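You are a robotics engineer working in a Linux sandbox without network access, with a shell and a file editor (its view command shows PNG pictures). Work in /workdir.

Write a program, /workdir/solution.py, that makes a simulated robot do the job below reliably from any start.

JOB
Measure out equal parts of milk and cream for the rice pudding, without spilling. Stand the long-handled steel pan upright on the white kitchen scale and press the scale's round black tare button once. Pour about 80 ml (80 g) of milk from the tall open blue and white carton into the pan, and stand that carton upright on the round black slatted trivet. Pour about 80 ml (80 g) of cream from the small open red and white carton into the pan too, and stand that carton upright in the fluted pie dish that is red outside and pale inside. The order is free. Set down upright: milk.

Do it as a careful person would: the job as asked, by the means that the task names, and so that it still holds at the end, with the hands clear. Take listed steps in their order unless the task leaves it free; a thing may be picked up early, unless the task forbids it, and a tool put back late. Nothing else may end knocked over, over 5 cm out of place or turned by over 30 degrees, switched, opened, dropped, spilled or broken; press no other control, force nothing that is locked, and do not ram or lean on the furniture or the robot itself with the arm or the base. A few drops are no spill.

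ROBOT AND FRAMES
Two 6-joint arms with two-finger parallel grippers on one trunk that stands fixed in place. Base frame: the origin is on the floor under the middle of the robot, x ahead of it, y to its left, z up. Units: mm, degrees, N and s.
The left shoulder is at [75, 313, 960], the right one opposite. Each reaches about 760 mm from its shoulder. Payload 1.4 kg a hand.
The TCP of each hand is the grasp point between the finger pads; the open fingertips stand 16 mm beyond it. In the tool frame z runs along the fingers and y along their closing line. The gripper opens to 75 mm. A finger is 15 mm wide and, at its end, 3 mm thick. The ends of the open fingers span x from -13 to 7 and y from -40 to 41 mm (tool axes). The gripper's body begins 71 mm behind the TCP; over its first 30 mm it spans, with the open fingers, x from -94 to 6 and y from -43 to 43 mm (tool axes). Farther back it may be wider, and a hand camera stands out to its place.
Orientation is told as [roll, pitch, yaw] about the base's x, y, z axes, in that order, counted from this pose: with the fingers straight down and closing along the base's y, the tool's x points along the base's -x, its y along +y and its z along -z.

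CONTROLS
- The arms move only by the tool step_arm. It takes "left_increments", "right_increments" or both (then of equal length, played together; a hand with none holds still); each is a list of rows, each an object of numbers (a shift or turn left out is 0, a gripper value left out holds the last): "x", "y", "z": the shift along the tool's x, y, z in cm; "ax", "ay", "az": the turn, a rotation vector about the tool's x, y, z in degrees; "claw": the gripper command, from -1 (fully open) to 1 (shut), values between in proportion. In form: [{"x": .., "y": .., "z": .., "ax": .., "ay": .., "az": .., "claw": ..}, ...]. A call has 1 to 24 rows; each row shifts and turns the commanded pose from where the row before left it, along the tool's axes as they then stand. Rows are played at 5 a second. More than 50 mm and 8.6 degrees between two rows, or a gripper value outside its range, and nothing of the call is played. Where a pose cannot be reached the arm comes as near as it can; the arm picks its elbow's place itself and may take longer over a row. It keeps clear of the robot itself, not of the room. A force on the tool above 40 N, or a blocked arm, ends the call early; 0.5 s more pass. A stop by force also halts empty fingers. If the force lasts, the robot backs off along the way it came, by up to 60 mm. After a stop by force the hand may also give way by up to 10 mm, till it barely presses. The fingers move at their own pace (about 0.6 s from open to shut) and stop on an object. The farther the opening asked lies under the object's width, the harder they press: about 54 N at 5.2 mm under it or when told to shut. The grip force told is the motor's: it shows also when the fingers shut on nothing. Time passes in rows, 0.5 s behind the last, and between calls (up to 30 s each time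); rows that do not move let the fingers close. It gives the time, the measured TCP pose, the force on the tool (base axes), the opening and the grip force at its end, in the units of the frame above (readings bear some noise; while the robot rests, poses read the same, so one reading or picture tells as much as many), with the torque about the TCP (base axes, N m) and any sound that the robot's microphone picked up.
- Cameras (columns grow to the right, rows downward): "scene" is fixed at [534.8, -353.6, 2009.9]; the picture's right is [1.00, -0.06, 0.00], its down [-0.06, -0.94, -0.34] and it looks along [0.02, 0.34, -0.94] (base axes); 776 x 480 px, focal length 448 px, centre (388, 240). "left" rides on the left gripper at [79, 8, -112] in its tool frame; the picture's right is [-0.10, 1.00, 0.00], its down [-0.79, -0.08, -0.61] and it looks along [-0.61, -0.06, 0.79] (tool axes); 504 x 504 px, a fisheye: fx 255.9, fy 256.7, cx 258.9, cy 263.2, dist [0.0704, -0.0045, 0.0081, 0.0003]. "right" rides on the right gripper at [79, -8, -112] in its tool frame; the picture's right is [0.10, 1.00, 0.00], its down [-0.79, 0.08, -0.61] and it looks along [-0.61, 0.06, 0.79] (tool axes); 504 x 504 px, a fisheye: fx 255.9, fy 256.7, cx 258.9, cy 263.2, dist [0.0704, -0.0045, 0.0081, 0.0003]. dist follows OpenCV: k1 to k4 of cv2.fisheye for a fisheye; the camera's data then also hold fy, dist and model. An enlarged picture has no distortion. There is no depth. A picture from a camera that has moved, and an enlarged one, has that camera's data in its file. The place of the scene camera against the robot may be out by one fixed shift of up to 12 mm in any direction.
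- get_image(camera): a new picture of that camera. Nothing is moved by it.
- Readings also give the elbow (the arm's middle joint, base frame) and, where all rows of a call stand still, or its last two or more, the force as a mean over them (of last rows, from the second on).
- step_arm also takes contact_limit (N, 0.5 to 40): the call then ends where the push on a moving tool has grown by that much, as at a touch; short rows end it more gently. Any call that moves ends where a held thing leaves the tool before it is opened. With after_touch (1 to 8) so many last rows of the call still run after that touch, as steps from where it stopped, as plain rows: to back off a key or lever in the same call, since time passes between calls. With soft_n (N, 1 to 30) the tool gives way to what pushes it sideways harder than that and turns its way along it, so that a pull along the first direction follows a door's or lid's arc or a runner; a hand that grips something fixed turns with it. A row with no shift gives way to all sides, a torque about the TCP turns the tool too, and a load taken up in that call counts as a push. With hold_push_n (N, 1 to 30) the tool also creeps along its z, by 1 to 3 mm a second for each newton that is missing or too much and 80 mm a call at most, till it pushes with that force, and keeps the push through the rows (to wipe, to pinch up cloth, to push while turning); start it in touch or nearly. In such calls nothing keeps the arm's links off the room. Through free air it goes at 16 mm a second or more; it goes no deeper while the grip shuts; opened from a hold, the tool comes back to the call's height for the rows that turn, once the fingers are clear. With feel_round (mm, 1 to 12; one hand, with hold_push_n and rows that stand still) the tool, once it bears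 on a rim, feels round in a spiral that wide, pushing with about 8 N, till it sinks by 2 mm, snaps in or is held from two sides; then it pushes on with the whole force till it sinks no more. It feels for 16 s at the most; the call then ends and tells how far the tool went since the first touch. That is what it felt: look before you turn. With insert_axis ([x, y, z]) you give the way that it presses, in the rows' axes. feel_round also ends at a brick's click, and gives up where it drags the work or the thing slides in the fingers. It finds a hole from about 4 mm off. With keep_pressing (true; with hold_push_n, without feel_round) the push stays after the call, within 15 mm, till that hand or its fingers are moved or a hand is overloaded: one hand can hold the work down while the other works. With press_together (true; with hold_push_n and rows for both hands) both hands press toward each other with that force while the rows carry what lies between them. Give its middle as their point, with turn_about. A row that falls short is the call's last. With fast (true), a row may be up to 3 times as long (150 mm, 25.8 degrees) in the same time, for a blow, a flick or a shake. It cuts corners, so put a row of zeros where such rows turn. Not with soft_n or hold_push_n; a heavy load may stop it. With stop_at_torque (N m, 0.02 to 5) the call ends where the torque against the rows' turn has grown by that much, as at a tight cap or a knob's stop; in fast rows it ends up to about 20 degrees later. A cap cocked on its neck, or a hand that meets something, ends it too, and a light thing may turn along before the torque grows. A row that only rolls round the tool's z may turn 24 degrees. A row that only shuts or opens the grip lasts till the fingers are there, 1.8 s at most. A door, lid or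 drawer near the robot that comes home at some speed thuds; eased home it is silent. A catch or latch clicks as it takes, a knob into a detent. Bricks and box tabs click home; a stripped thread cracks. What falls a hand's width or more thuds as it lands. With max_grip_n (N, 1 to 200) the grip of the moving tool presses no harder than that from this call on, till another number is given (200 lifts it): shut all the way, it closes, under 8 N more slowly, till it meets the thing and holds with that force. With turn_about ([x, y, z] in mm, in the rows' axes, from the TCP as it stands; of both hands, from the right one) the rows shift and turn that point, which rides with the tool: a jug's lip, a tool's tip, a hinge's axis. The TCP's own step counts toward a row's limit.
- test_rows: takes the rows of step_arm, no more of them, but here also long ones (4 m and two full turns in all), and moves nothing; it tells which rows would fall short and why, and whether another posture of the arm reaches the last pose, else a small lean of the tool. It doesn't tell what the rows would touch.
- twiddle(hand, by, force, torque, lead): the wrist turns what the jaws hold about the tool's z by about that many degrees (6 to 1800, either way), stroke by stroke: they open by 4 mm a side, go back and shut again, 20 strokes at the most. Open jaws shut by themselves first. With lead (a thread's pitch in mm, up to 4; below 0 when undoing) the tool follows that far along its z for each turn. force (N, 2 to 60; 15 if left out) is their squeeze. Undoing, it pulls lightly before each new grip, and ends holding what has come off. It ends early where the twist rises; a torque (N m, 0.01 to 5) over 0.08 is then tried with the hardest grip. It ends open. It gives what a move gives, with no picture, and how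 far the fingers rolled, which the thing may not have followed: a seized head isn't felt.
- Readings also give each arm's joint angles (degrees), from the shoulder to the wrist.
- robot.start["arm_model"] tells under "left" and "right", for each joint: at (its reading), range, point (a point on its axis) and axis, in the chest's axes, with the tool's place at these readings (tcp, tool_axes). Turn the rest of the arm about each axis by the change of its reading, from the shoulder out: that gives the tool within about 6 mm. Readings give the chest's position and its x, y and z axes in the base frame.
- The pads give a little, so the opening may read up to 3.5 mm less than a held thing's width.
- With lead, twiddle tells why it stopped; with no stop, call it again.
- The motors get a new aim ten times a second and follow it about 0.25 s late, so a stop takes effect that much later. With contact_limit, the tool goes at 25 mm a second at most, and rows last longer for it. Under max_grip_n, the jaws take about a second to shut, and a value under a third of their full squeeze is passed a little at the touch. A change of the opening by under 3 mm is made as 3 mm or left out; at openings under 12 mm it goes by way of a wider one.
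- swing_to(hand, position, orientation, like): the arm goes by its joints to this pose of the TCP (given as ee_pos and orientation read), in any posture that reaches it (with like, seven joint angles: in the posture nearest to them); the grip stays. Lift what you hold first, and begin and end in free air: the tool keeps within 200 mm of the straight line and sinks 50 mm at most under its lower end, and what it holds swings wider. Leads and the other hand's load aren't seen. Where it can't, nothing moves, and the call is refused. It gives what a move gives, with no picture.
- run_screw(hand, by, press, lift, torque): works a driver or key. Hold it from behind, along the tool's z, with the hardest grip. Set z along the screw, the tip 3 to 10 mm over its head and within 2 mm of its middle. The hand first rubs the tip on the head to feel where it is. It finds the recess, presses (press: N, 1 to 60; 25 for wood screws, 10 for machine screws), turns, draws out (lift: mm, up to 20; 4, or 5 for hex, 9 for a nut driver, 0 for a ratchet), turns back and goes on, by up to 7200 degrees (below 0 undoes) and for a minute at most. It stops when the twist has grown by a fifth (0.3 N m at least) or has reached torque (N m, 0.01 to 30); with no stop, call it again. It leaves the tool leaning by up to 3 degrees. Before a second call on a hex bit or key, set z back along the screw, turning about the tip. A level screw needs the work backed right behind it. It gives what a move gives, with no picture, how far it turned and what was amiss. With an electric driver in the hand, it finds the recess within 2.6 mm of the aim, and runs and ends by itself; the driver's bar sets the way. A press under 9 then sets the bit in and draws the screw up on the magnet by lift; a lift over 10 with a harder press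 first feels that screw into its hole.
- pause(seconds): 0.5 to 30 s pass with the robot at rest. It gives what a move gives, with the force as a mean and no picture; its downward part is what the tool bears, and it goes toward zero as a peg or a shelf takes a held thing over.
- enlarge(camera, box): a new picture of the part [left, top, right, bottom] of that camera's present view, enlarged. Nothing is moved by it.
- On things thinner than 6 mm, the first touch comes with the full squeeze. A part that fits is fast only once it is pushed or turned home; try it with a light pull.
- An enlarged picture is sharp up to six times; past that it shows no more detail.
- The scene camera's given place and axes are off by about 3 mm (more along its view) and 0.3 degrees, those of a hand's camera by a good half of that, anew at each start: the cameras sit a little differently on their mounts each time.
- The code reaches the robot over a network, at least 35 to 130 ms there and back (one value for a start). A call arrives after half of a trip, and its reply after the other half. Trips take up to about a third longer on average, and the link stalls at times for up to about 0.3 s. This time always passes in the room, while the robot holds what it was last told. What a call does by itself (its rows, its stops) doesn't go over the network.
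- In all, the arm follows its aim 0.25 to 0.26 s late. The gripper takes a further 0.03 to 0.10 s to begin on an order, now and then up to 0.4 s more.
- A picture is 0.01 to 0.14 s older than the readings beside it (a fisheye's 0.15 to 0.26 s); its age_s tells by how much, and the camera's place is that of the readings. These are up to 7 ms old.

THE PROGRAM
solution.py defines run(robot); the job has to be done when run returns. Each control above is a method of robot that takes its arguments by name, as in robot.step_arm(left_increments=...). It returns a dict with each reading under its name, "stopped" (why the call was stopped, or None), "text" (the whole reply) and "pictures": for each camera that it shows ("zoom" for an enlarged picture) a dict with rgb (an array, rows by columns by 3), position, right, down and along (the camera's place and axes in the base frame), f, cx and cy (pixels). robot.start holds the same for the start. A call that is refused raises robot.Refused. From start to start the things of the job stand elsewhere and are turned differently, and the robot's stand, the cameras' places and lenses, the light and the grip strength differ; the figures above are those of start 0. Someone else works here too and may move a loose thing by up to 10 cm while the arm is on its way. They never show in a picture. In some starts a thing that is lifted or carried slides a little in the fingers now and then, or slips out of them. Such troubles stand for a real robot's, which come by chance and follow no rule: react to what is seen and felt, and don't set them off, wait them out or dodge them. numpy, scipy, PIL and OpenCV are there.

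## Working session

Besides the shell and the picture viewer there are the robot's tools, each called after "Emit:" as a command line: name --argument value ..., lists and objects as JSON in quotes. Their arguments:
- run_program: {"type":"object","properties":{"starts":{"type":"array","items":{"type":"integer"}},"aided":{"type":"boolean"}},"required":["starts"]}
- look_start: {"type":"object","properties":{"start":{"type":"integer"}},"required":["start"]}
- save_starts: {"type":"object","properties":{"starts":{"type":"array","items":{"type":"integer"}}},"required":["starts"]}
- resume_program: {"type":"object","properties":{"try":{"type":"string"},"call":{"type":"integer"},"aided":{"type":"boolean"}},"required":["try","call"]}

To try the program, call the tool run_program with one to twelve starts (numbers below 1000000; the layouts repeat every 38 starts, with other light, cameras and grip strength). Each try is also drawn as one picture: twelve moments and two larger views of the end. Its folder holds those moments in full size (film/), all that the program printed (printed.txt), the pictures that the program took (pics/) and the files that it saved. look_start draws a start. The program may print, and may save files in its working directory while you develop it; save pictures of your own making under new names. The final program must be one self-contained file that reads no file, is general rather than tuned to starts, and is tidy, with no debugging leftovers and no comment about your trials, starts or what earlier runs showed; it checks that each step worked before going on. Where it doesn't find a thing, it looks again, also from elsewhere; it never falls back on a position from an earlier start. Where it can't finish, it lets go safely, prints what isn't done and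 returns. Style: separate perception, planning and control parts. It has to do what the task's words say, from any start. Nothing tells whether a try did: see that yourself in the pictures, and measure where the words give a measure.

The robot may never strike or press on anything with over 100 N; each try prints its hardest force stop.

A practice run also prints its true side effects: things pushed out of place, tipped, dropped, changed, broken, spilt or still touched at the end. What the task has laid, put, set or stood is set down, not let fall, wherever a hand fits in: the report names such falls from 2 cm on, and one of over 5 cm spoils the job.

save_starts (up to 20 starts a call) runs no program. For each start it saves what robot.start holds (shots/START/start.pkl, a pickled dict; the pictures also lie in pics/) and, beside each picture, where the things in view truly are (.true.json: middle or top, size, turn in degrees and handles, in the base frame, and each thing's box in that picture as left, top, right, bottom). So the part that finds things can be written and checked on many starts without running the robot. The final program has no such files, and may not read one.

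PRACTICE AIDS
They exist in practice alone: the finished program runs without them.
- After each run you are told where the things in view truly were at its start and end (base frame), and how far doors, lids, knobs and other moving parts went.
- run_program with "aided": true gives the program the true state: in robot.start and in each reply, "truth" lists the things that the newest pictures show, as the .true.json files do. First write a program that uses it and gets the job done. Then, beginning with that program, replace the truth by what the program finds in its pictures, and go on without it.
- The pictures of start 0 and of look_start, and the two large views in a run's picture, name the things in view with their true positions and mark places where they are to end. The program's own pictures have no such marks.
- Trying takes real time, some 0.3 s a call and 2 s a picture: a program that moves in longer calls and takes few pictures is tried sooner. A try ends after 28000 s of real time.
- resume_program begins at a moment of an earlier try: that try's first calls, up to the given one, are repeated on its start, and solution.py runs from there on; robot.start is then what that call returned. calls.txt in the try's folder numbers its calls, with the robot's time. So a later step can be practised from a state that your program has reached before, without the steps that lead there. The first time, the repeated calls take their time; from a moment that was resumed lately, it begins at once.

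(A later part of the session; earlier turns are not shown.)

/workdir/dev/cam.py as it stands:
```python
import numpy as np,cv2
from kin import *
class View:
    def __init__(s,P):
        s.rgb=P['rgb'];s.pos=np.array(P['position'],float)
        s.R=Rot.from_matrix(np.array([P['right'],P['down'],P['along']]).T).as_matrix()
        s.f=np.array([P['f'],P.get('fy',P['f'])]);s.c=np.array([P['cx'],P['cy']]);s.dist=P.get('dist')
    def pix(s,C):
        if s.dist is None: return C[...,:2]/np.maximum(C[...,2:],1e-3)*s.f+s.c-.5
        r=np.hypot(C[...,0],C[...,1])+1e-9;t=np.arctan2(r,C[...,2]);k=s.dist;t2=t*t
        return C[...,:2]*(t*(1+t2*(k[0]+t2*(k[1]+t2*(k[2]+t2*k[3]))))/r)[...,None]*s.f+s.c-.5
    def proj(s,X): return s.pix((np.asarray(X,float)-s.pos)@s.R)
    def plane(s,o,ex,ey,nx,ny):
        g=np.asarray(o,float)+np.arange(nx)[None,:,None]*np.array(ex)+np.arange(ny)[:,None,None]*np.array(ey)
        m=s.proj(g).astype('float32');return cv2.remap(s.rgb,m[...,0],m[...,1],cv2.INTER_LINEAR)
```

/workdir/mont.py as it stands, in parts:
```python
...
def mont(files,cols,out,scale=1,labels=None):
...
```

```bash
cd /workdir; ls; cat solution.py; cat dev/mot3.py; cat dev/kin.py
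```

```text
dev
dry.py
err1.py
feas.py
fr.py
k0.py
meas.py
mont.py
pics
runs
shots
solution.py
start0
summ.py
v
import sys; sys.path.insert(0,'/workdir/dev')
from mot3 import *
def run(robot):
    Z=[]
    if 'left_ee_pos' not in robot.start: robot.start=robot.pause(seconds=.5)
    L=Arm(robot,'left');R=Arm(robot,'right');N='milk carton'
    R.jto([368,-118,1104],tool(40,55));box=R.zoom(np.array([484,-20,918.]),60)
    def shot(tag):
        z=robot.enlarge(camera='right',box=box);Z.append((tag,z['taken'],z['pictures']['zoom'],L.true(),L.last['time'],[t for t in z['truth'] if t['name'] in(N,'milk pan')]))
    g=np.array([-3,0,115.]);Tg=tool(0,15)
    def G(c,Rc): return np.array(c)+Rc@g,Rc@Tg
    c=np.array([625,137,900.]);Rc=rz(24)
    L.jto(*G(c+Rc@[-110,0,70],Rc));L.to(*G(c+Rc@[-110,0,0],Rc));L.trim(2);L.say('pre');robot.get_image(camera='left')
    L.to(*G(c+Rc@[-62,0,0],Rc),10);L.trim(2);L.say('pre2');robot.get_image(camera='left')
    robot.enlarge(camera='scene',box=[230,200,400,340])
    L.to(*G(c,Rc),6);L.say('in',N);robot.get_image(camera='left')
    L.grip(1,4);L.say('grip',N)
    L.force=np.array([0,0,-5.]);L.com=Tg.T@[3,0,-40];L.to(*G(c+[0,0,50],Rc),8);L.grip(1,3);L.say('lift',N);L.trim(3);L.say('trim',N);robot.get_image(camera='left')
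    def P(th):
        Rc=rz(-15)@rx(th);lip=np.array([588,-15,0.])+rz(-15)@[0,15+max(0,30-th)*3,0]
        lip[2]=max(1075,945+233*np.cos(np.radians(th))+23*np.sin(np.radians(th)))
        return G(lip-Rc@[0,-10,233],Rc)
    L.to(*P(0),15);L.path([P(t) for t in range(3,40,3)]);L.trim(2);L.say('40',N);shot(39)
    robot.enlarge(camera='scene',box=[230,160,440,320])
    for th in range(42,88,3):
        L.path([P(th-2),P(th-1),P(th)]);shot(th)
        if th%9==0: L.say(th,N)
        if th>=69:
            robot.pause(seconds=1);shot(th+.1)
    robot.enlarge(camera='scene',box=[230,160,440,320]);robot.get_image(camera='right');robot.get_image(camera='left')
    L.path([P(t) for t in range(84,30,-4)]);shot(0);robot.pause(seconds=2);shot(0)
    pickle.dump(Z,open('log.pkl','wb'))
from kin import *
import pickle
from cam import View
np.set_printoptions(precision=1,suppress=True,linewidth=200)
K=np.array([80,80,80,10,10,10.]);DB=np.array([.2,.7,.55,.35,.25,.3])
DQ={'left':[.6,2.1,-2.4,1.8,.9,-2],'right':[-1.3,0,-.6,1.5,-1.7,2.4]}
class Arm:
    def __init__(s,robot,h,dq=None):
        s.r=robot;s.h=h;s.dq=np.array(dq if dq is not None else DQ[h]);s.last=robot.start;s.claw=-1
        s.cp,s.cR=s.read();s.aim=ik(h,s.cp,s.cR)+s.dq;s.bias=np.zeros(6);s.dir=np.zeros(6);s.force=np.zeros(3);s.com=np.zeros(3)
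    def read(s): return np.array(s.last[s.h+'_ee_pos']),rpy(s.last[s.h+'_orientation'])
    def q(s): return ik(s.h,*s.read())+s.dq
    def true(s): return fk(s.h,s.q())
    def goal(s): return fk(s.h,s.aim)
    def sag(s,q):
        def pt(q):
            p,R=fk(s.h,q);return p+R@s.com
        J=np.array([(pt(q+e*.01)-pt(q))/np.radians(.01)/1000 for e in np.eye(6)])
        return np.degrees(J@s.force/K)
    def play(s,qs,**k):
        rows=[]
        for q in qs:
            assert q is not None and ok(q-s.dq,-1),q
            d=q-s.aim;s.dir=np.where(abs(d)>.03,np.sign(d),s.dir);s.aim=q
            p,R=fk(s.h,q-s.dq+s.bias+s.dir*DB-s.sag(q))
            n=int(max(np.linalg.norm(p-s.cp)/45,np.degrees(Rot.from_matrix(s.cR.T@R).magnitude())/8))+1
            for m in range(n,0,-1):
                d=s.cR.T@(p-s.cp)/m;a=Rot.from_matrix(s.cR.T@R).as_rotvec(degrees=True)/m
                rows.append(dict(zip(('x','y','z','ax','ay','az','claw'),map(float,[*d/10,*a,s.claw]))));s.cp=s.cp+s.cR@d;s.cR=s.cR@Rot.from_rotvec(a,degrees=True).as_matrix()
        for i in range(0,len(rows),24):
            s.last=s.r.step_arm(**{s.h+'_increments':rows[i:i+24]},**k)
            if s.last['stopped']: print('STOP',s.last['text']);break
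    def path(s,poses,**k): s.play([ik(s.h,np.array(p,float),R) for p,R in poses],**k)
    def to(s,p,R,mm=25,deg=5,**k):
        p0,R0=s.goal();p=np.array(p,float);v=Rot.from_matrix(R0.T@R).as_rotvec()
        n=int(max(np.linalg.norm(p-p0)/mm,np.degrees(np.linalg.norm(v))/deg))+1
        s.path([(p0+(p-p0)*t,R0@Rot.from_rotvec(v*t).as_matrix()) for t in np.arange(1,n+1)/n],**k)
    def jto(s,p,R,step=3.5):
        a,b=s.aim,ik(s.h,np.array(p,float),R);n=int(abs(a-b).max()/step)+1
        s.play([a+(b-a)*t for t in np.arange(1,n+1)/n])
    def trim(s,n=2,g=.9):
        for i in range(n):
            e=s.aim-s.q();big=abs(e)>.12;turn=big&(np.sign(e)!=s.dir)
            s.bias+=np.where(big,g*e,0);s.dir=np.where(big,np.sign(e),s.dir);s.play([s.aim]*2)
    def grip(s,c,n=4,**k): s.claw=c;s.play([s.aim]*n,**k)
    def say(s,tag,name=None):
        p,R=s.true();g,G=s.goal();l=s.last;h=s.h;x=''
        if name:
            r=s.r.get_image(camera='scene');x=[(t['centre'],t['yaw'],t['tilt'],{k:v for k,v in t.items() if k not in('name','centre','size','yaw','tilt','foot_top_z','handles','box')}) for t in r['truth'] if t['name']==name]
        print(tag,l['time'],p,'err',p-g,'dq',s.q()-s.aim,'bias',s.bias,'F',l.get(h+'_mean force',l[h+'_wrist_force']),'gap',l[h+'_finger_gap'],l[h+'_grasp_force'],x)
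    def zoom(s,X,r):
        P=s.r.start['pictures'][s.h] if 'pictures' in s.r.start and s.h in s.r.start['pictures'] else s.r.get_image(camera=s.h)['pictures'][s.h]
        v=View(P);p,R=s.true();sg=1 if s.h=='left' else -1
        v.pos=p+R@[79,8*sg,-111.5];v.R=R@np.array([[-.098*sg,.995,0],[-.787,-.078*sg,-.612],[-.609,-.06*sg,.791]]).T
        u=v.proj(X);r=r*256/np.linalg.norm(X-v.pos);return [int(x) for x in (u[0]-r,u[1]-r,u[0]+r,u[1]+r)]
import numpy as np
from scipy.spatial.transform import Rotation as Rot
UP=np.array([0,0,1.])
def rx(a): return Rot.from_euler('x',a,degrees=True).as_matrix()
def ry(a): return Rot.from_euler('y',a,degrees=True).as_matrix()
def rz(a): return Rot.from_euler('z',a,degrees=True).as_matrix()
T0=np.array([[0,0,1.],[0,1,0],[-1,0,0]])
LO=np.array([-148,-88,2,-88,2,-118.]);HI=np.array([173,118,175,88,178,118.])
def rpy(o): return Rot.from_euler('xyz',o,degrees=True).as_matrix()@np.diag([-1.,1,-1])
def to_rpy(R): return Rot.from_matrix(R@np.diag([-1.,1,-1])).as_euler('xyz',degrees=True)
def tool(yaw,down,roll=0): return rz(yaw)@ry(down)@rx(roll)@T0
def base(h): return np.array([60,300 if h=='left' else -300,960.])
def fk(h,q,all=False):
    s=-1 if h=='left' else 1
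    A=rz(s*q[0]);S=base(h)+A@[20,0,0];E=S+A@ry(q[1])@[0,0,264];a3=q[1]+q[2]-90
    P=E+A@ry(a3)@[245,0,60];B=A@ry(a3+q[3]);W=P+B@[74,0,0]
    R=B@rz(-s*(q[4]-90))@rx(s*q[5])@T0
    p=W+R@[44,0,166.3]
    return (p,R,S,E,P,W) if all else (p,R)
def ik(h,p,R):
    s=-1 if h=='left' else 1
    W=p-R@[44,0,166.3]-base(h)
    q1=np.degrees(np.arctan2(W[1],W[0]));M=rz(-q1)@R@T0.T
    a4,b5,b6=Rot.from_matrix(M).as_euler('YZX',degrees=True)
    r=np.hypot(W[0],W[1])-20-74*np.cos(np.radians(a4));z=W[2]+74*np.sin(np.radians(a4))
    L1,L2=264,np.hypot(245,60);d=np.hypot(r,z)
    c=(d*d-L1*L1-L2*L2)/(2*L1*L2)
    if abs(c)>1: return None
    e=np.degrees(np.arccos(c));q3=e+np.degrees(np.arctan2(60,245))
    q2=np.degrees(np.arctan2(r,z)-np.arctan2(L2*np.sin(np.radians(e)),L1+L2*c))
    q4=(a4-(q2+q3-90)+180)%360-180
    return np.array([s*q1,q2,q3,q4,90-s*b5,s*b6])
def ok(q,m=0): return q is not None and (q>=LO+m).all() and (q<=HI-m).all()
if __name__=='__main__':
    import pickle
    np.set_printoptions(precision=2,suppress=True,linewidth=200)
    for s in [0,3,7,36]:
        d=pickle.load(open(f'shots/{s}/start.pkl','rb'))
        for h in ['left','right']:
            q=np.delete(d[h+'_joint angles'],2);p,R=fk(h,q)
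            print(p-d[h+'_ee_pos'],to_rpy(R)-d[h+'_orientation'],ik(h,p,R)-q,q)
    for x,z,dn in [(300,1150,90),(300,1150,70),(300,1250,70),(350,1250,60),(400,1200,70),(250,1200,75)]:
        print(x,z,dn,ik('right',np.array([x,-300,z]),tool(0,dn)))
```

```bash
cd /workdir; cat dev/cam.py; cat dev/mod0.py; cat dev/fit0.py; cat summ.py; cat dev/fake.py; cat dry.py; cat mont.py
```

```text
import numpy as np,cv2
from kin import *
class View:
    def __init__(s,P):
        s.rgb=P['rgb'];s.pos=np.array(P['position'],float)
        s.R=Rot.from_matrix(np.array([P['right'],P['down'],P['along']]).T).as_matrix()
        s.f=np.array([P['f'],P.get('fy',P['f'])]);s.c=np.array([P['cx'],P['cy']]);s.dist=P.get('dist')
    def pix(s,C):
        if s.dist is None: return C[...,:2]/np.maximum(C[...,2:],1e-3)*s.f+s.c-.5
        r=np.hypot(C[...,0],C[...,1])+1e-9;t=np.arctan2(r,C[...,2]);k=s.dist;t2=t*t
        return C[...,:2]*(t*(1+t2*(k[0]+t2*(k[1]+t2*(k[2]+t2*k[3]))))/r)[...,None]*s.f+s.c-.5
    def proj(s,X): return s.pix((np.asarray(X,float)-s.pos)@s.R)
    def plane(s,o,ex,ey,nx,ny):
        g=np.asarray(o,float)+np.arange(nx)[None,:,None]*np.array(ex)+np.arange(ny)[:,None,None]*np.array(ey)
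        m=s.proj(g).astype('float32');return cv2.remap(s.rgb,m[...,0],m[...,1],cv2.INTER_LINEAR)
from cam import *
def seg(a,b,step=8):
    a,b=np.array(a,float),np.array(b,float);n=max(2,int(np.linalg.norm(b-a)/step));t=(np.arange(n)+.5)/n
    return a+(b-a)*t[:,None],np.tile((b-a)/np.linalg.norm(b-a),(n,1))
def arc(c,r,a0=0,a1=360,step=8):
    n=max(3,int(np.radians(a1-a0)*r/step));a=np.radians(a0+(a1-a0)*(np.arange(n)+.5)/n)
    return np.array(c)+r*np.c_[np.cos(a),np.sin(a),0*a],np.c_[-np.sin(a),np.cos(a),0*a]
def rect(cx,cy,w,h,z,r=0,step=8):
    o=[];w/=2;h/=2
    for k,(sx,sy) in enumerate([(1,1),(-1,1),(-1,-1),(1,-1)]):
        if r:o.append(arc([cx+sx*(w-r),cy+sy*(h-r),z],r,90*k,90*k+90,step))
    o+=[seg([cx+w,cy-h+r,z],[cx+w,cy+h-r,z],step),seg([cx+w-r,cy+h,z],[cx-w+r,cy+h,z],step),seg([cx-w,cy+h-r,z],[cx-w,cy-h+r,z],step),seg([cx-w+r,cy-h,z],[cx+w-r,cy-h,z],step)]
    return o
def box(w,h):
    o=rect(0,0,w,w,h)+rect(0,0,w,w,0)
    return o+[seg([sx*w/2,sy*w/2,0],[sx*w/2,sy*w/2,h]) for sx in(1,-1) for sy in (1,-1)]
M={'kitchen scale':rect(0,0,170,220,18,17)+rect(0,-86,60,24,18)+[arc([55,-86,21],9,step=4)],'milk carton':box(66,220),'heavy cream carton':box(53,120),'pie dish':[arc([0,0,45],125)],'trivet':[arc([0,0,18],90)],'milk pan':[arc([-76,3,76],68),seg([10,3,58],[140,3,90])]}
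def draw(v,truth,k=1):
    im=cv2.resize(v.rgb[...,::-1],None,fx=k,fy=k,interpolation=cv2.INTER_CUBIC)
    for t in truth:
        if t['name'] in M:
            P=np.vstack([p for p,_ in M[t['name']]])@rz(t['yaw']).T+[t['centre'][0],t['centre'][1],900]
            for u in (v.proj(P)+.5)*k-.5:
                if abs(u).max()<3000: cv2.circle(im,tuple(int(round(x)) for x in u),1,(0,255,0),-1)
    return im
from mod0 import *
import copy
from scipy.ndimage import map_coordinates
def cat(l): return np.vstack([p for p,_ in l]),np.vstack([t for _,t in l])
def outline(name,eye):
    if 'carton' in name:
        w,h=(66,220) if 'milk' in name else (53,120);r=w/2;o=[]
        N=[np.array(n) for n in[(1,0,0),(0,1,0),(-1,0,0),(0,-1,0)]];f=[eye@n>r for n in N];top=eye[2]>h
        for k in range(4):
            n,m=N[k],N[(k+1)%4]
            if f[k]!=f[(k+1)%4]: o.append(seg((n+m)*r,(n+m)*r+UP*h))
            if f[k]: o.append(seg((n-m)*r,(n+m)*r))
            if f[k]!=top: o.append(seg((n-m)*r+UP*h,(n+m)*r+UP*h))
        return cat(o)
    if name=='kitchen scale':
        P,T=cat(rect(0,0,170,220,18,17));n=np.cross(T,UP);P[((eye-P)*n).sum(1)>0,2]=ZB
        return cat([(P,T),arc([55,-86,21],9,step=4)])
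    if name=='pie dish': return arc([0,0,45],124)
    if name=='milk pan': return arc([-76,3,76],68,-50,230)
ZB=6
def moved(v,d,c):
    w=copy.copy(v);r=Rot.from_rotvec(d[:3],degrees=True).as_matrix();w.R=r@v.R;w.pos=c+r@(v.pos-c)+d[3:6];return w
def gmask(v,p,R):
    m=np.zeros(v.rgb.shape[:2],np.uint8)
    for s in(1,-1):
        X=np.array([[x,s*y,z] for x,y,z in[(8,36,17),(-14,36,17),(8,42,17),(8,36,-60),(-70,36,-65),(8,62,-55),(-60,75,-60),(0,70,-75)]])
        cv2.fillConvexPoly(m,cv2.convexHull(v.proj(p+X@R.T).astype('int32')),1)
    m[340:,100:440]=1
    return cv2.dilate(m,np.ones((7,7)))
def fit(v,truth,p,R,d0=None,names=('kitchen scale','milk carton','heavy cream carton','pie dish','milk pan')):
    P=[];T=[]
    for t in truth:
        if t['name'] in names:
            c=np.array([*t['centre'][:2],900]);r=rz(t['yaw']);a,b=outline(t['name'],(v.pos-c)@r);P.append(a@r.T+c);T.append(b@r.T)
    P=np.vstack(P);T=np.vstack(T);mask=gmask(v,p,R)
    I=cv2.GaussianBlur(v.rgb.astype('float32'),(0,0),.7);Lg=cv2.GaussianBlur(np.log(I+25),(0,0),1.5)
    gx=cv2.Sobel(Lg,-1,1,0)/8;gy=cv2.Sobel(Lg,-1,0,1)/8
    def geo(d):
        w=moved(v,d,p);u=w.proj(P);t=w.proj(P+T)-u;t/=np.linalg.norm(t,axis=1,keepdims=True)
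        k=(np.hypot(*(u-252).T)<275)&(u.min(1)>3)&(u.max(1)<500);k[k]=mask[u[k,1].astype(int),u[k,0].astype(int)]==0
        return u,t,np.c_[-t[:,1],t[:,0]],k
    best=(-1,None)
    for a in np.arange(-9,9.1,.6):
        for b in np.arange(-9,9.1,.6):
            d=np.r_[v.R@[a,b,0],0,0,0];u,t,n,k=geo(d);x,y=u[k].round().astype(int).T
            g=np.linalg.norm(gx[y,x]*n[k,:1]+gy[y,x]*n[k,1:],axis=1)-np.linalg.norm(gx[y,x]*t[k,:1]+gy[y,x]*t[k,1:],axis=1)
            s=np.minimum(g,.3).sum()
            if s>best[0]:best=(s,d)
    d=best[1]
    for rad in[10,8,6,5,4,3,3,2,2]:
        u,t,n,k=geo(d);o=np.arange(-rad-1,rad+1.1,.5)
        q=(u[k,None]+o[None,:,None]*n[k,None]).astype('float32');pr=cv2.remap(I,q[...,0],q[...,1],cv2.INTER_LINEAR)
        g=np.linalg.norm(pr[:,2:]-pr[:,:-2],axis=2);o=o[1:-1];j=np.clip((g*np.exp(-(o/rad)**2/2)).argmax(1),1,len(o)-2);i=np.arange(len(j))
        g0,g1,g2=g[i,j-1],g[i,j],g[i,j+1];e=o[j]+np.clip(.25*(g2-g0)/np.maximum(2*g1-g0-g2,1e-3),-.5,.5)
        J=np.array([((moved(v,d+np.eye(6)[m]*.01,p).proj(P)-u)*n).sum(1)[k]/.01 for m in range(6)]).T
        x=np.zeros(6);W0=np.diag(1/np.array([5,5,5,20,20,20.])**2)
        for it in range(4):
            r=e-J@x;w=np.minimum(g1/30,1)/(1+(r/(rad/4))**2)
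            x=np.linalg.solve(J.T@(J*w[:,None])+W0,J.T@(w*e)-W0@d)
        d=d+x
    return d,np.mean(abs(r)<1),k.sum(),np.sqrt(np.diag(np.linalg.inv(J.T@(J*w[:,None])+W0)))
if __name__=='__main__':
    import pickle,sys
    np.set_printoptions(precision=1,suppress=True,linewidth=200)
    for s in sys.argv[1:]:
        st,pics=pickle.load(open(f'runs/005_start{s}/log.pkl','rb'));out=[]
        for h,a,r,c in pics:
            v=View(r['pictures'][h]);p=np.array(a[h+'_ee_pos']);R=rpy(a[h+'_orientation'])
            d,q,n,sd=fit(v,st['truth'],p,R);qq=np.delete(a[h+'_joint angles'],2)
            q2=ik(h,p+d[3:],Rot.from_rotvec(d[:3],degrees=True).as_matrix()@R)
            out.append((h,qq,p,R,d,q,sd))
            print(h[0],qq.round().astype(int),'rot',d[:3],'t',d[3:],'%.2f'%q,n,'dq',q2-ik(h,p,R) if q2 is not None else None)
        pickle.dump(out,open(f'v/err{s}.pkl','wb'))
import json,pickle,sys,glob,os
for s in sorted(int(x) for x in os.listdir('shots')):
    t=json.load(open(f'shots/{s}/pics/000_scene.true.json'))['things']
    d=pickle.load(open(f'shots/{s}/start.pkl','rb'))
    g={x['name']:x for x in t}
    out=[]
    for n in ['milk pan','kitchen scale','kitchen scale tare button','milk carton','trivet','heavy cream carton','pie dish']:
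        if n in g:
            x=g[n]; out.append(f"{n.split()[-1][:4] if 'carton' not in n else n[:4]}:{[int(v) for v in x['centre']]} {int(x.get('yaw',0))}")
        else: out.append(n+' NONE')
    print(s,' '.join(out))
    print('     cam',d['pictures']['scene']['position'],d['pictures']['scene']['f'],d['pictures']['scene']['along'],'L',d['left_ee_pos'],'R',d['right_ee_pos'], [ (n,g[n]['size']) for n in ['milk pan','milk carton','heavy cream carton','kitchen scale','pie dish','trivet'] if n in g])
from kin import *
import pickle,copy
class Fake:
    def __init__(s,n):
        s.start=pickle.load(open(f'/workdir/shots/{n}/start.pkl','rb'));s.st={k:v for k,v in s.start.items() if k!='pictures'};s.t=0
        s.pose={h:(np.array(s.start[h+'_ee_pos']),rpy(s.start[h+'_orientation'])) for h in('left','right')}
    def step_arm(s,**k):
        for h in('left','right'):
            for r in k.get(h+'_increments',[]):
                p,R=s.pose[h];d=np.array([r[a] for a in'xyz'])*10;a=np.array([r[a] for a in('ax','ay','az')])
                assert np.linalg.norm(d)<=50 and np.linalg.norm(a)<=8.6,(d,a)
                s.pose[h]=p,R=p+R@d,R@Rot.from_rotvec(a,degrees=True).as_matrix();s.t+=.2
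                s.st[h+'_ee_pos']=p;s.st[h+'_orientation']=to_rpy(R);s.st[h+'_joint angles']=np.insert(ik(h,p,R),2,0)
        s.t+=.5;s.st['time']=round(s.t,1);return dict(s.st)
    def get_image(s,camera): return {'truth':[],'pictures':s.start['pictures'],'taken':0}
    def enlarge(s,camera,box): return {'truth':[],'pictures':{'zoom':s.start['pictures'][camera]},'taken':0}
    def pause(s,seconds): return dict(s.st)
import sys,runpy;sys.path.insert(0,'dev')
from fake import Fake
import io,contextlib
f=io.StringIO()
with contextlib.redirect_stdout(f): runpy.run_path('solution.py')['run'](Fake(int(sys.argv[1])))
print('ok',f.getvalue()[-200:])
import sys,cv2,numpy as np
def mont(files,cols,out,scale=1,labels=None):
    ims=[cv2.imread(f) if isinstance(f,str) else f for f in files]
    h=max(i.shape[0] for i in ims); w=max(i.shape[1] for i in ims)
    rows=(len(ims)+cols-1)//cols
    M=np.zeros((rows*h,cols*w,3),np.uint8)
    for k,i in enumerate(ims):
        i=i.copy()
        if labels: cv2.putText(i,str(labels[k]),(5,22),0,0.7,(0,255,255),2)
        M[k//cols*h:k//cols*h+i.shape[0],k%cols*w:k%cols*w+i.shape[1]]=i
    if scale!=1: M=cv2.resize(M,None,fx=scale,fy=scale,interpolation=cv2.INTER_AREA)
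    cv2.imwrite(out,M)
if __name__=='__main__':
    mont(sys.argv[4:],int(sys.argv[2]),sys.argv[1],float(sys.argv[3]),[f.split('/')[-1][:-4] for f in sys.argv[4:]])
```

```bash
cd /workdir; sed -i "s/z\['taken'\],/0,/" solution.py; python dry.py 13; rm -f log.pkl
```

```text
ok 1  1.2] F [0.2, 0.6, 0.4] gap 74.9 0.0 []
81 46.7 [ 618.1  114.2 1061.5] err [-1.4 -0.1 -4.9] dq [-0.  -0.1  1.1 -0.4 -0.6 -1.4] bias [ 0.2  2.6  2.   5.3 -1.1  1.2] F [0.2, 0.6, 0.4] gap 74.9 0.0 []
```

Emit:
resume_program --try "runs/009_start13" --call 92 --aided true

```text
start 13: the program ran to its end; ended at 170 s after 90 calls; force stops 0; side effects: milk carton is still touched; picture: runs/011_start13/film.png
truly, at the start (base frame, mm): milk pan middle [483.0, 325.0, 949.0], turned 90.0 degrees; kitchen scale pan top [588.0, -20.0, 918.0], turned -90.0 degrees; kitchen scale tare button middle [484.0, -75.0, 919.0], slid to -0.0 (shut 0.0, open 2.0); milk carton middle [625.0, 137.0, 1016.0], turned -66.0 degrees; trivet middle [615.0, 330.0, 909.0], turned -90.0 degrees; heavy cream carton middle [526.0, -268.0, 966.0], turned -119.0 degrees; pie dish middle [735.0, -296.0, 922.0], turned -95.0 degrees; lid middle [450.0, 750.0, 905.0], turned -90.0 degrees; dish cupboard drawer middle [596.0, -276.0, 779.0], slid to -0.0 (shut 0.0, open 465.0); salt shaker middle [666.0, 606.0, 935.0], turned -90.0 degrees; kitchen scale middle [570.0, -20.0, 909.0], turned -90.0 degrees; cinnamon sugar jar middle [694.0, 470.0, 981.0], turned -90.0 degrees; left pantry cupboard door middle [401.0, 648.0, 510.0], turned to 0.0 degrees (shut 0.0, open 108.0); slow cooker dial middle [703.0, 350.0, 943.0], turned to 0.0 degrees (shut 0.0, open 180.0); mixing bowl middle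 [711.0, 726.0, 974.0], turned -90.0 degrees; mesh strainer middle [670.0, 759.0, 1018.0], turned -38.0 degrees
truly, at the end (base frame, mm): milk pan middle [661.0, -15.0, 967.0], turned 3.0 degrees; kitchen scale pan top [588.0, -20.0, 918.0], turned -90.0 degrees; kitchen scale tare button middle [484.0, -75.0, 919.0], slid to -0.0 (shut 0.0, open 2.0); milk carton middle [613.0, 73.0, 1056.0], turned -102.0 degrees; trivet middle [615.0, 330.0, 909.0], turned -90.0 degrees; heavy cream carton middle [526.0, -268.0, 966.0], turned -119.0 degrees; pie dish middle [735.0, -296.0, 922.0], turned -95.0 degrees; kitchen scale middle [570.0, -20.0, 909.0], turned -90.0 degrees; slow cooker dial middle [703.0, 350.0, 943.0], turned to 0.0 degrees (shut 0.0, open 180.0); stoneware crock middle [850.0, 350.0, 1008.0], turned -90.0 degrees; slow cooker middle [849.0, 350.0, 983.0], turned -90.0 degrees; wooden spoon middle [802.0, 410.0, 1042.0], turned -5.0 degrees; cinnamon sugar jar middle [694.0, 470.0, 981.0], turned -90.0 degrees; dish cupboard drawer middle [596.0, -276.0, 779.0], slid to -0.0 (shut 0.0, open 465.0); cinnamon stick middle [1008.0, -21.0, 927.0], turned 106.0 degrees; small basket middle [1009.0, -33.0, 933.0], turned -90.0 degrees
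truly, parts that move: kitchen scale tare button slides from 0 (shut) to 2 (open) mm: -0 at the start, -0 to -0 on the way, -0 at the end; dish cupboard drawer slides from 0 (shut) to 465 (open) mm: -0 at the start, -0 to -0 on the way, -0 at the end; left pantry cupboard door turns from 0 (shut) to 108 (open) degrees: 0 at the start, 0 to 0 on the way, 0 at the end; slow cooker dial turns from 0 (shut) to 180 (open) degrees: 0 at the start, 0 to 0 on the way, 0 at the end
pre 109.4 [ 521.8   92.8 1015. ] err [-0.   1.8 -0. ] dq [-0.1 -0.1  0.   0.2  0.  -0.4] bias [-0.2  0.  -0.2 -0.1  0.   0. ] F [-3.4, 2.4, -1.1] gap 74.6 0.1 
pre2 113.1 [ 565.5  110.6 1014.1] err [-0.2  0.  -0.9] dq [ 0.1  0.3 -0.4  0.4  0.5 -0.3] bias [-0.2  0.3  0.1 -0.6  0.1 -0.3] F [-3.3, 2.8, -0.7] gap 74.6 0.1 
in 116.1 [ 622.3  134.2 1016.6] err [ 0.  -1.5  1.6] dq [ 0.1 -0.1 -0.  -0.2 -0.1 -0. ] bias [-0.2  0.3  0.1 -0.6  0.1 -0.3] F [-6.7, 3.8, -1.2] gap 74.6 0.1 [([627.0, 137.0, 1016.0], -63.0, 0, {})]
grip 117.8 [ 623.3  133.5 1016.8] err [ 1.  -2.2  1.8] dq [ 0.1  0.2 -0.6  0.2 -0.2 -0. ] bias [-0.2  0.3  0.1 -0.6  0.1 -0.3] F [-4.56, 2.08, 0.14] gap 66.7 55.2 [([626.0, 138.0, 1017.0], -64.0, 1, {})]
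lift 121.2 [ 627.5  135.2 1089.2] err [ 5.3 -0.6 24.2] dq [-0.1 -0.6 -1.5 -2.5  0.6 -0.2] bias [-0.2  0.3  0.1 -0.6  0.1 -0.3] F [0.44, -0.1, -4.27] gap 66.7 55.1 [([631.0, 139.0, 1087.0], -63.0, 5, {})]
trim 124.2 [ 622.5  138.4 1067.6] err [0.3 2.7 2.6] dq [-0.3 -0.2 -0.2  0.4 -0.3 -0.4] bias [-0.2  1.5  0.5  2.7 -0.8 -0.3] F [0.3, -0.1, -0.6] gap 66.7 55.6 [([625.0, 143.0, 1066.0], -63.0, 0, {})]
40 131.9 [ 609.3   78.2 1051.7] err [-0.9 -1.3 -3.4] dq [ 0.1  0.1  0.3 -0.1 -0.1 -0.1] bias [-0.1  1.5  1.1  2.8 -0.6  0.6] F [0.5, 0.5, -0.5] gap 66.7 55.6 [([613.0, 85.0, 1050.0], -102.0, 39, {})]
45 134.6 [ 611.4   87.9 1049.4] err [-1.   0.2 -0.2] dq [ 0.  -0.2  0.1  0.4 -0.1 -0.1] bias [-0.1  1.5  1.1  2.8 -0.6  0.6] F [0.5, -0.3, 0.4] gap 66.7 54.5 [([615.0, 92.0, 1048.0], -101.0, 45, {})]
54 138.4 [ 614.2   97.8 1037.6] err [-1.  -0.3 -1.7] dq [ 0.  -0.1  0.4 -0.  -0.3 -0.3] bias [-0.1  1.5  1.1  2.8 -0.6  0.6] F [0.9, -0.8, -0.9] gap 66.7 54.8 [([617.0, 103.0, 1038.0], -101.0, 54, {})]
63 142.2 [ 615.1  106.2 1031.6] err [-2.2  0.   1.2] dq [ 0.2 -0.4  0.4  0.1  0.2 -0.5] bias [-0.1  1.5  1.1  2.8 -0.6  0.6] F [2.1, -1.9, -1.6] gap 66.7 55.3 [([619.0, 112.0, 1032.0], -99.0, 63, {})]
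72 147.7 [ 617.5  112.1 1048.2] err [-1.3  0.4  0.2] dq [ 0.1 -0.2  0.5 -0.4  0.1 -0.7] bias [-0.1  1.5  1.1  2.8 -0.6  0.6] F [2.5, -1.8, -1.2] gap 66.7 55.2 [([621.0, 118.0, 1049.0], -96.0, 72, {})]
81 156.4 [ 618.7  115.  1062.4] err [-0.9  0.6 -4. ] dq [-0.1 -0.   0.7 -0.2 -0.2 -0.6] bias [-0.1  1.5  1.1  2.8 -0.6  0.6] F [0.7, 0.8, -3.6] gap 66.7 55.4 [([622.0, 120.0, 1063.0], -92.0, 81, {})]
```

```bash
cd /workdir; ls runs/011_start13 runs/011_start13/pics | head -70; python - <<'E'
import pickle,sys,cv2
from mont import mont
Z=pickle.load(open('runs/011_start13/log.pkl','rb'))
print(Z[0][5])
mont([cv2.resize(z[2]['rgb'][...,::-1],(200,200),interpolation=cv2.INTER_AREA) for z in Z],7,'v/a.png',1,[f"{z[0]} {z[4]}" for z in Z])
E
```

```text
runs/011_start13:
calls.txt
film
film.png
log.pkl
pics
printed.txt
solution.py

runs/011_start13/pics:
112_right.json
112_right.png
118_left.json
118_left.png
123_left.json
123_left.png
124_zoom.json
124_zoom.png
126_scene.json
126_scene.png
127_left.json
127_left.png
129_scene.json
129_scene.png
132_scene.json
132_scene.png
136_scene.json
136_scene.png
137_left.json
137_left.png
143_scene.json
143_scene.png
144_zoom.json
144_zoom.png
145_zoom.json
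145_zoom.png
147_zoom.json
147_zoom.png
149_zoom.json
149_zoom.png
150_scene.json
150_scene.png
152_zoom.json
152_zoom.png
154_zoom.json
154_zoom.png
156_zoom.json
156_zoom.png
157_scene.json
157_scene.png
159_zoom.json
159_zoom.png
161_zoom.json
161_zoom.png
163_zoom.json
163_zoom.png
164_scene.json
164_scene.png
166_zoom.json
166_zoom.png
168_zoom.json
168_zoom.png
170_zoom.json
170_zoom.png
172_zoom.json
172_zoom.png
173_scene.json
173_scene.png
175_zoom.json
175_zoom.png
[{'name': 'milk pan', 'centre': [661.0, -15.0, 967.0], 'size': [288.0, 145.0, 98.0], 'yaw': 3.0, 'tilt': 0, 'foot_top_z': [918.0, 1016.0], 'handles': [[746.0, -7.0, 994.0]]}, {'name': 'milk carton', 'centre': [613.0, 85.0, 1050.0], 'size': [69.0, 69.0, 233.0], 'yaw': -102.0, 'tilt': 39, 'foot_top_z': [937.0, 1163.0]}]
```

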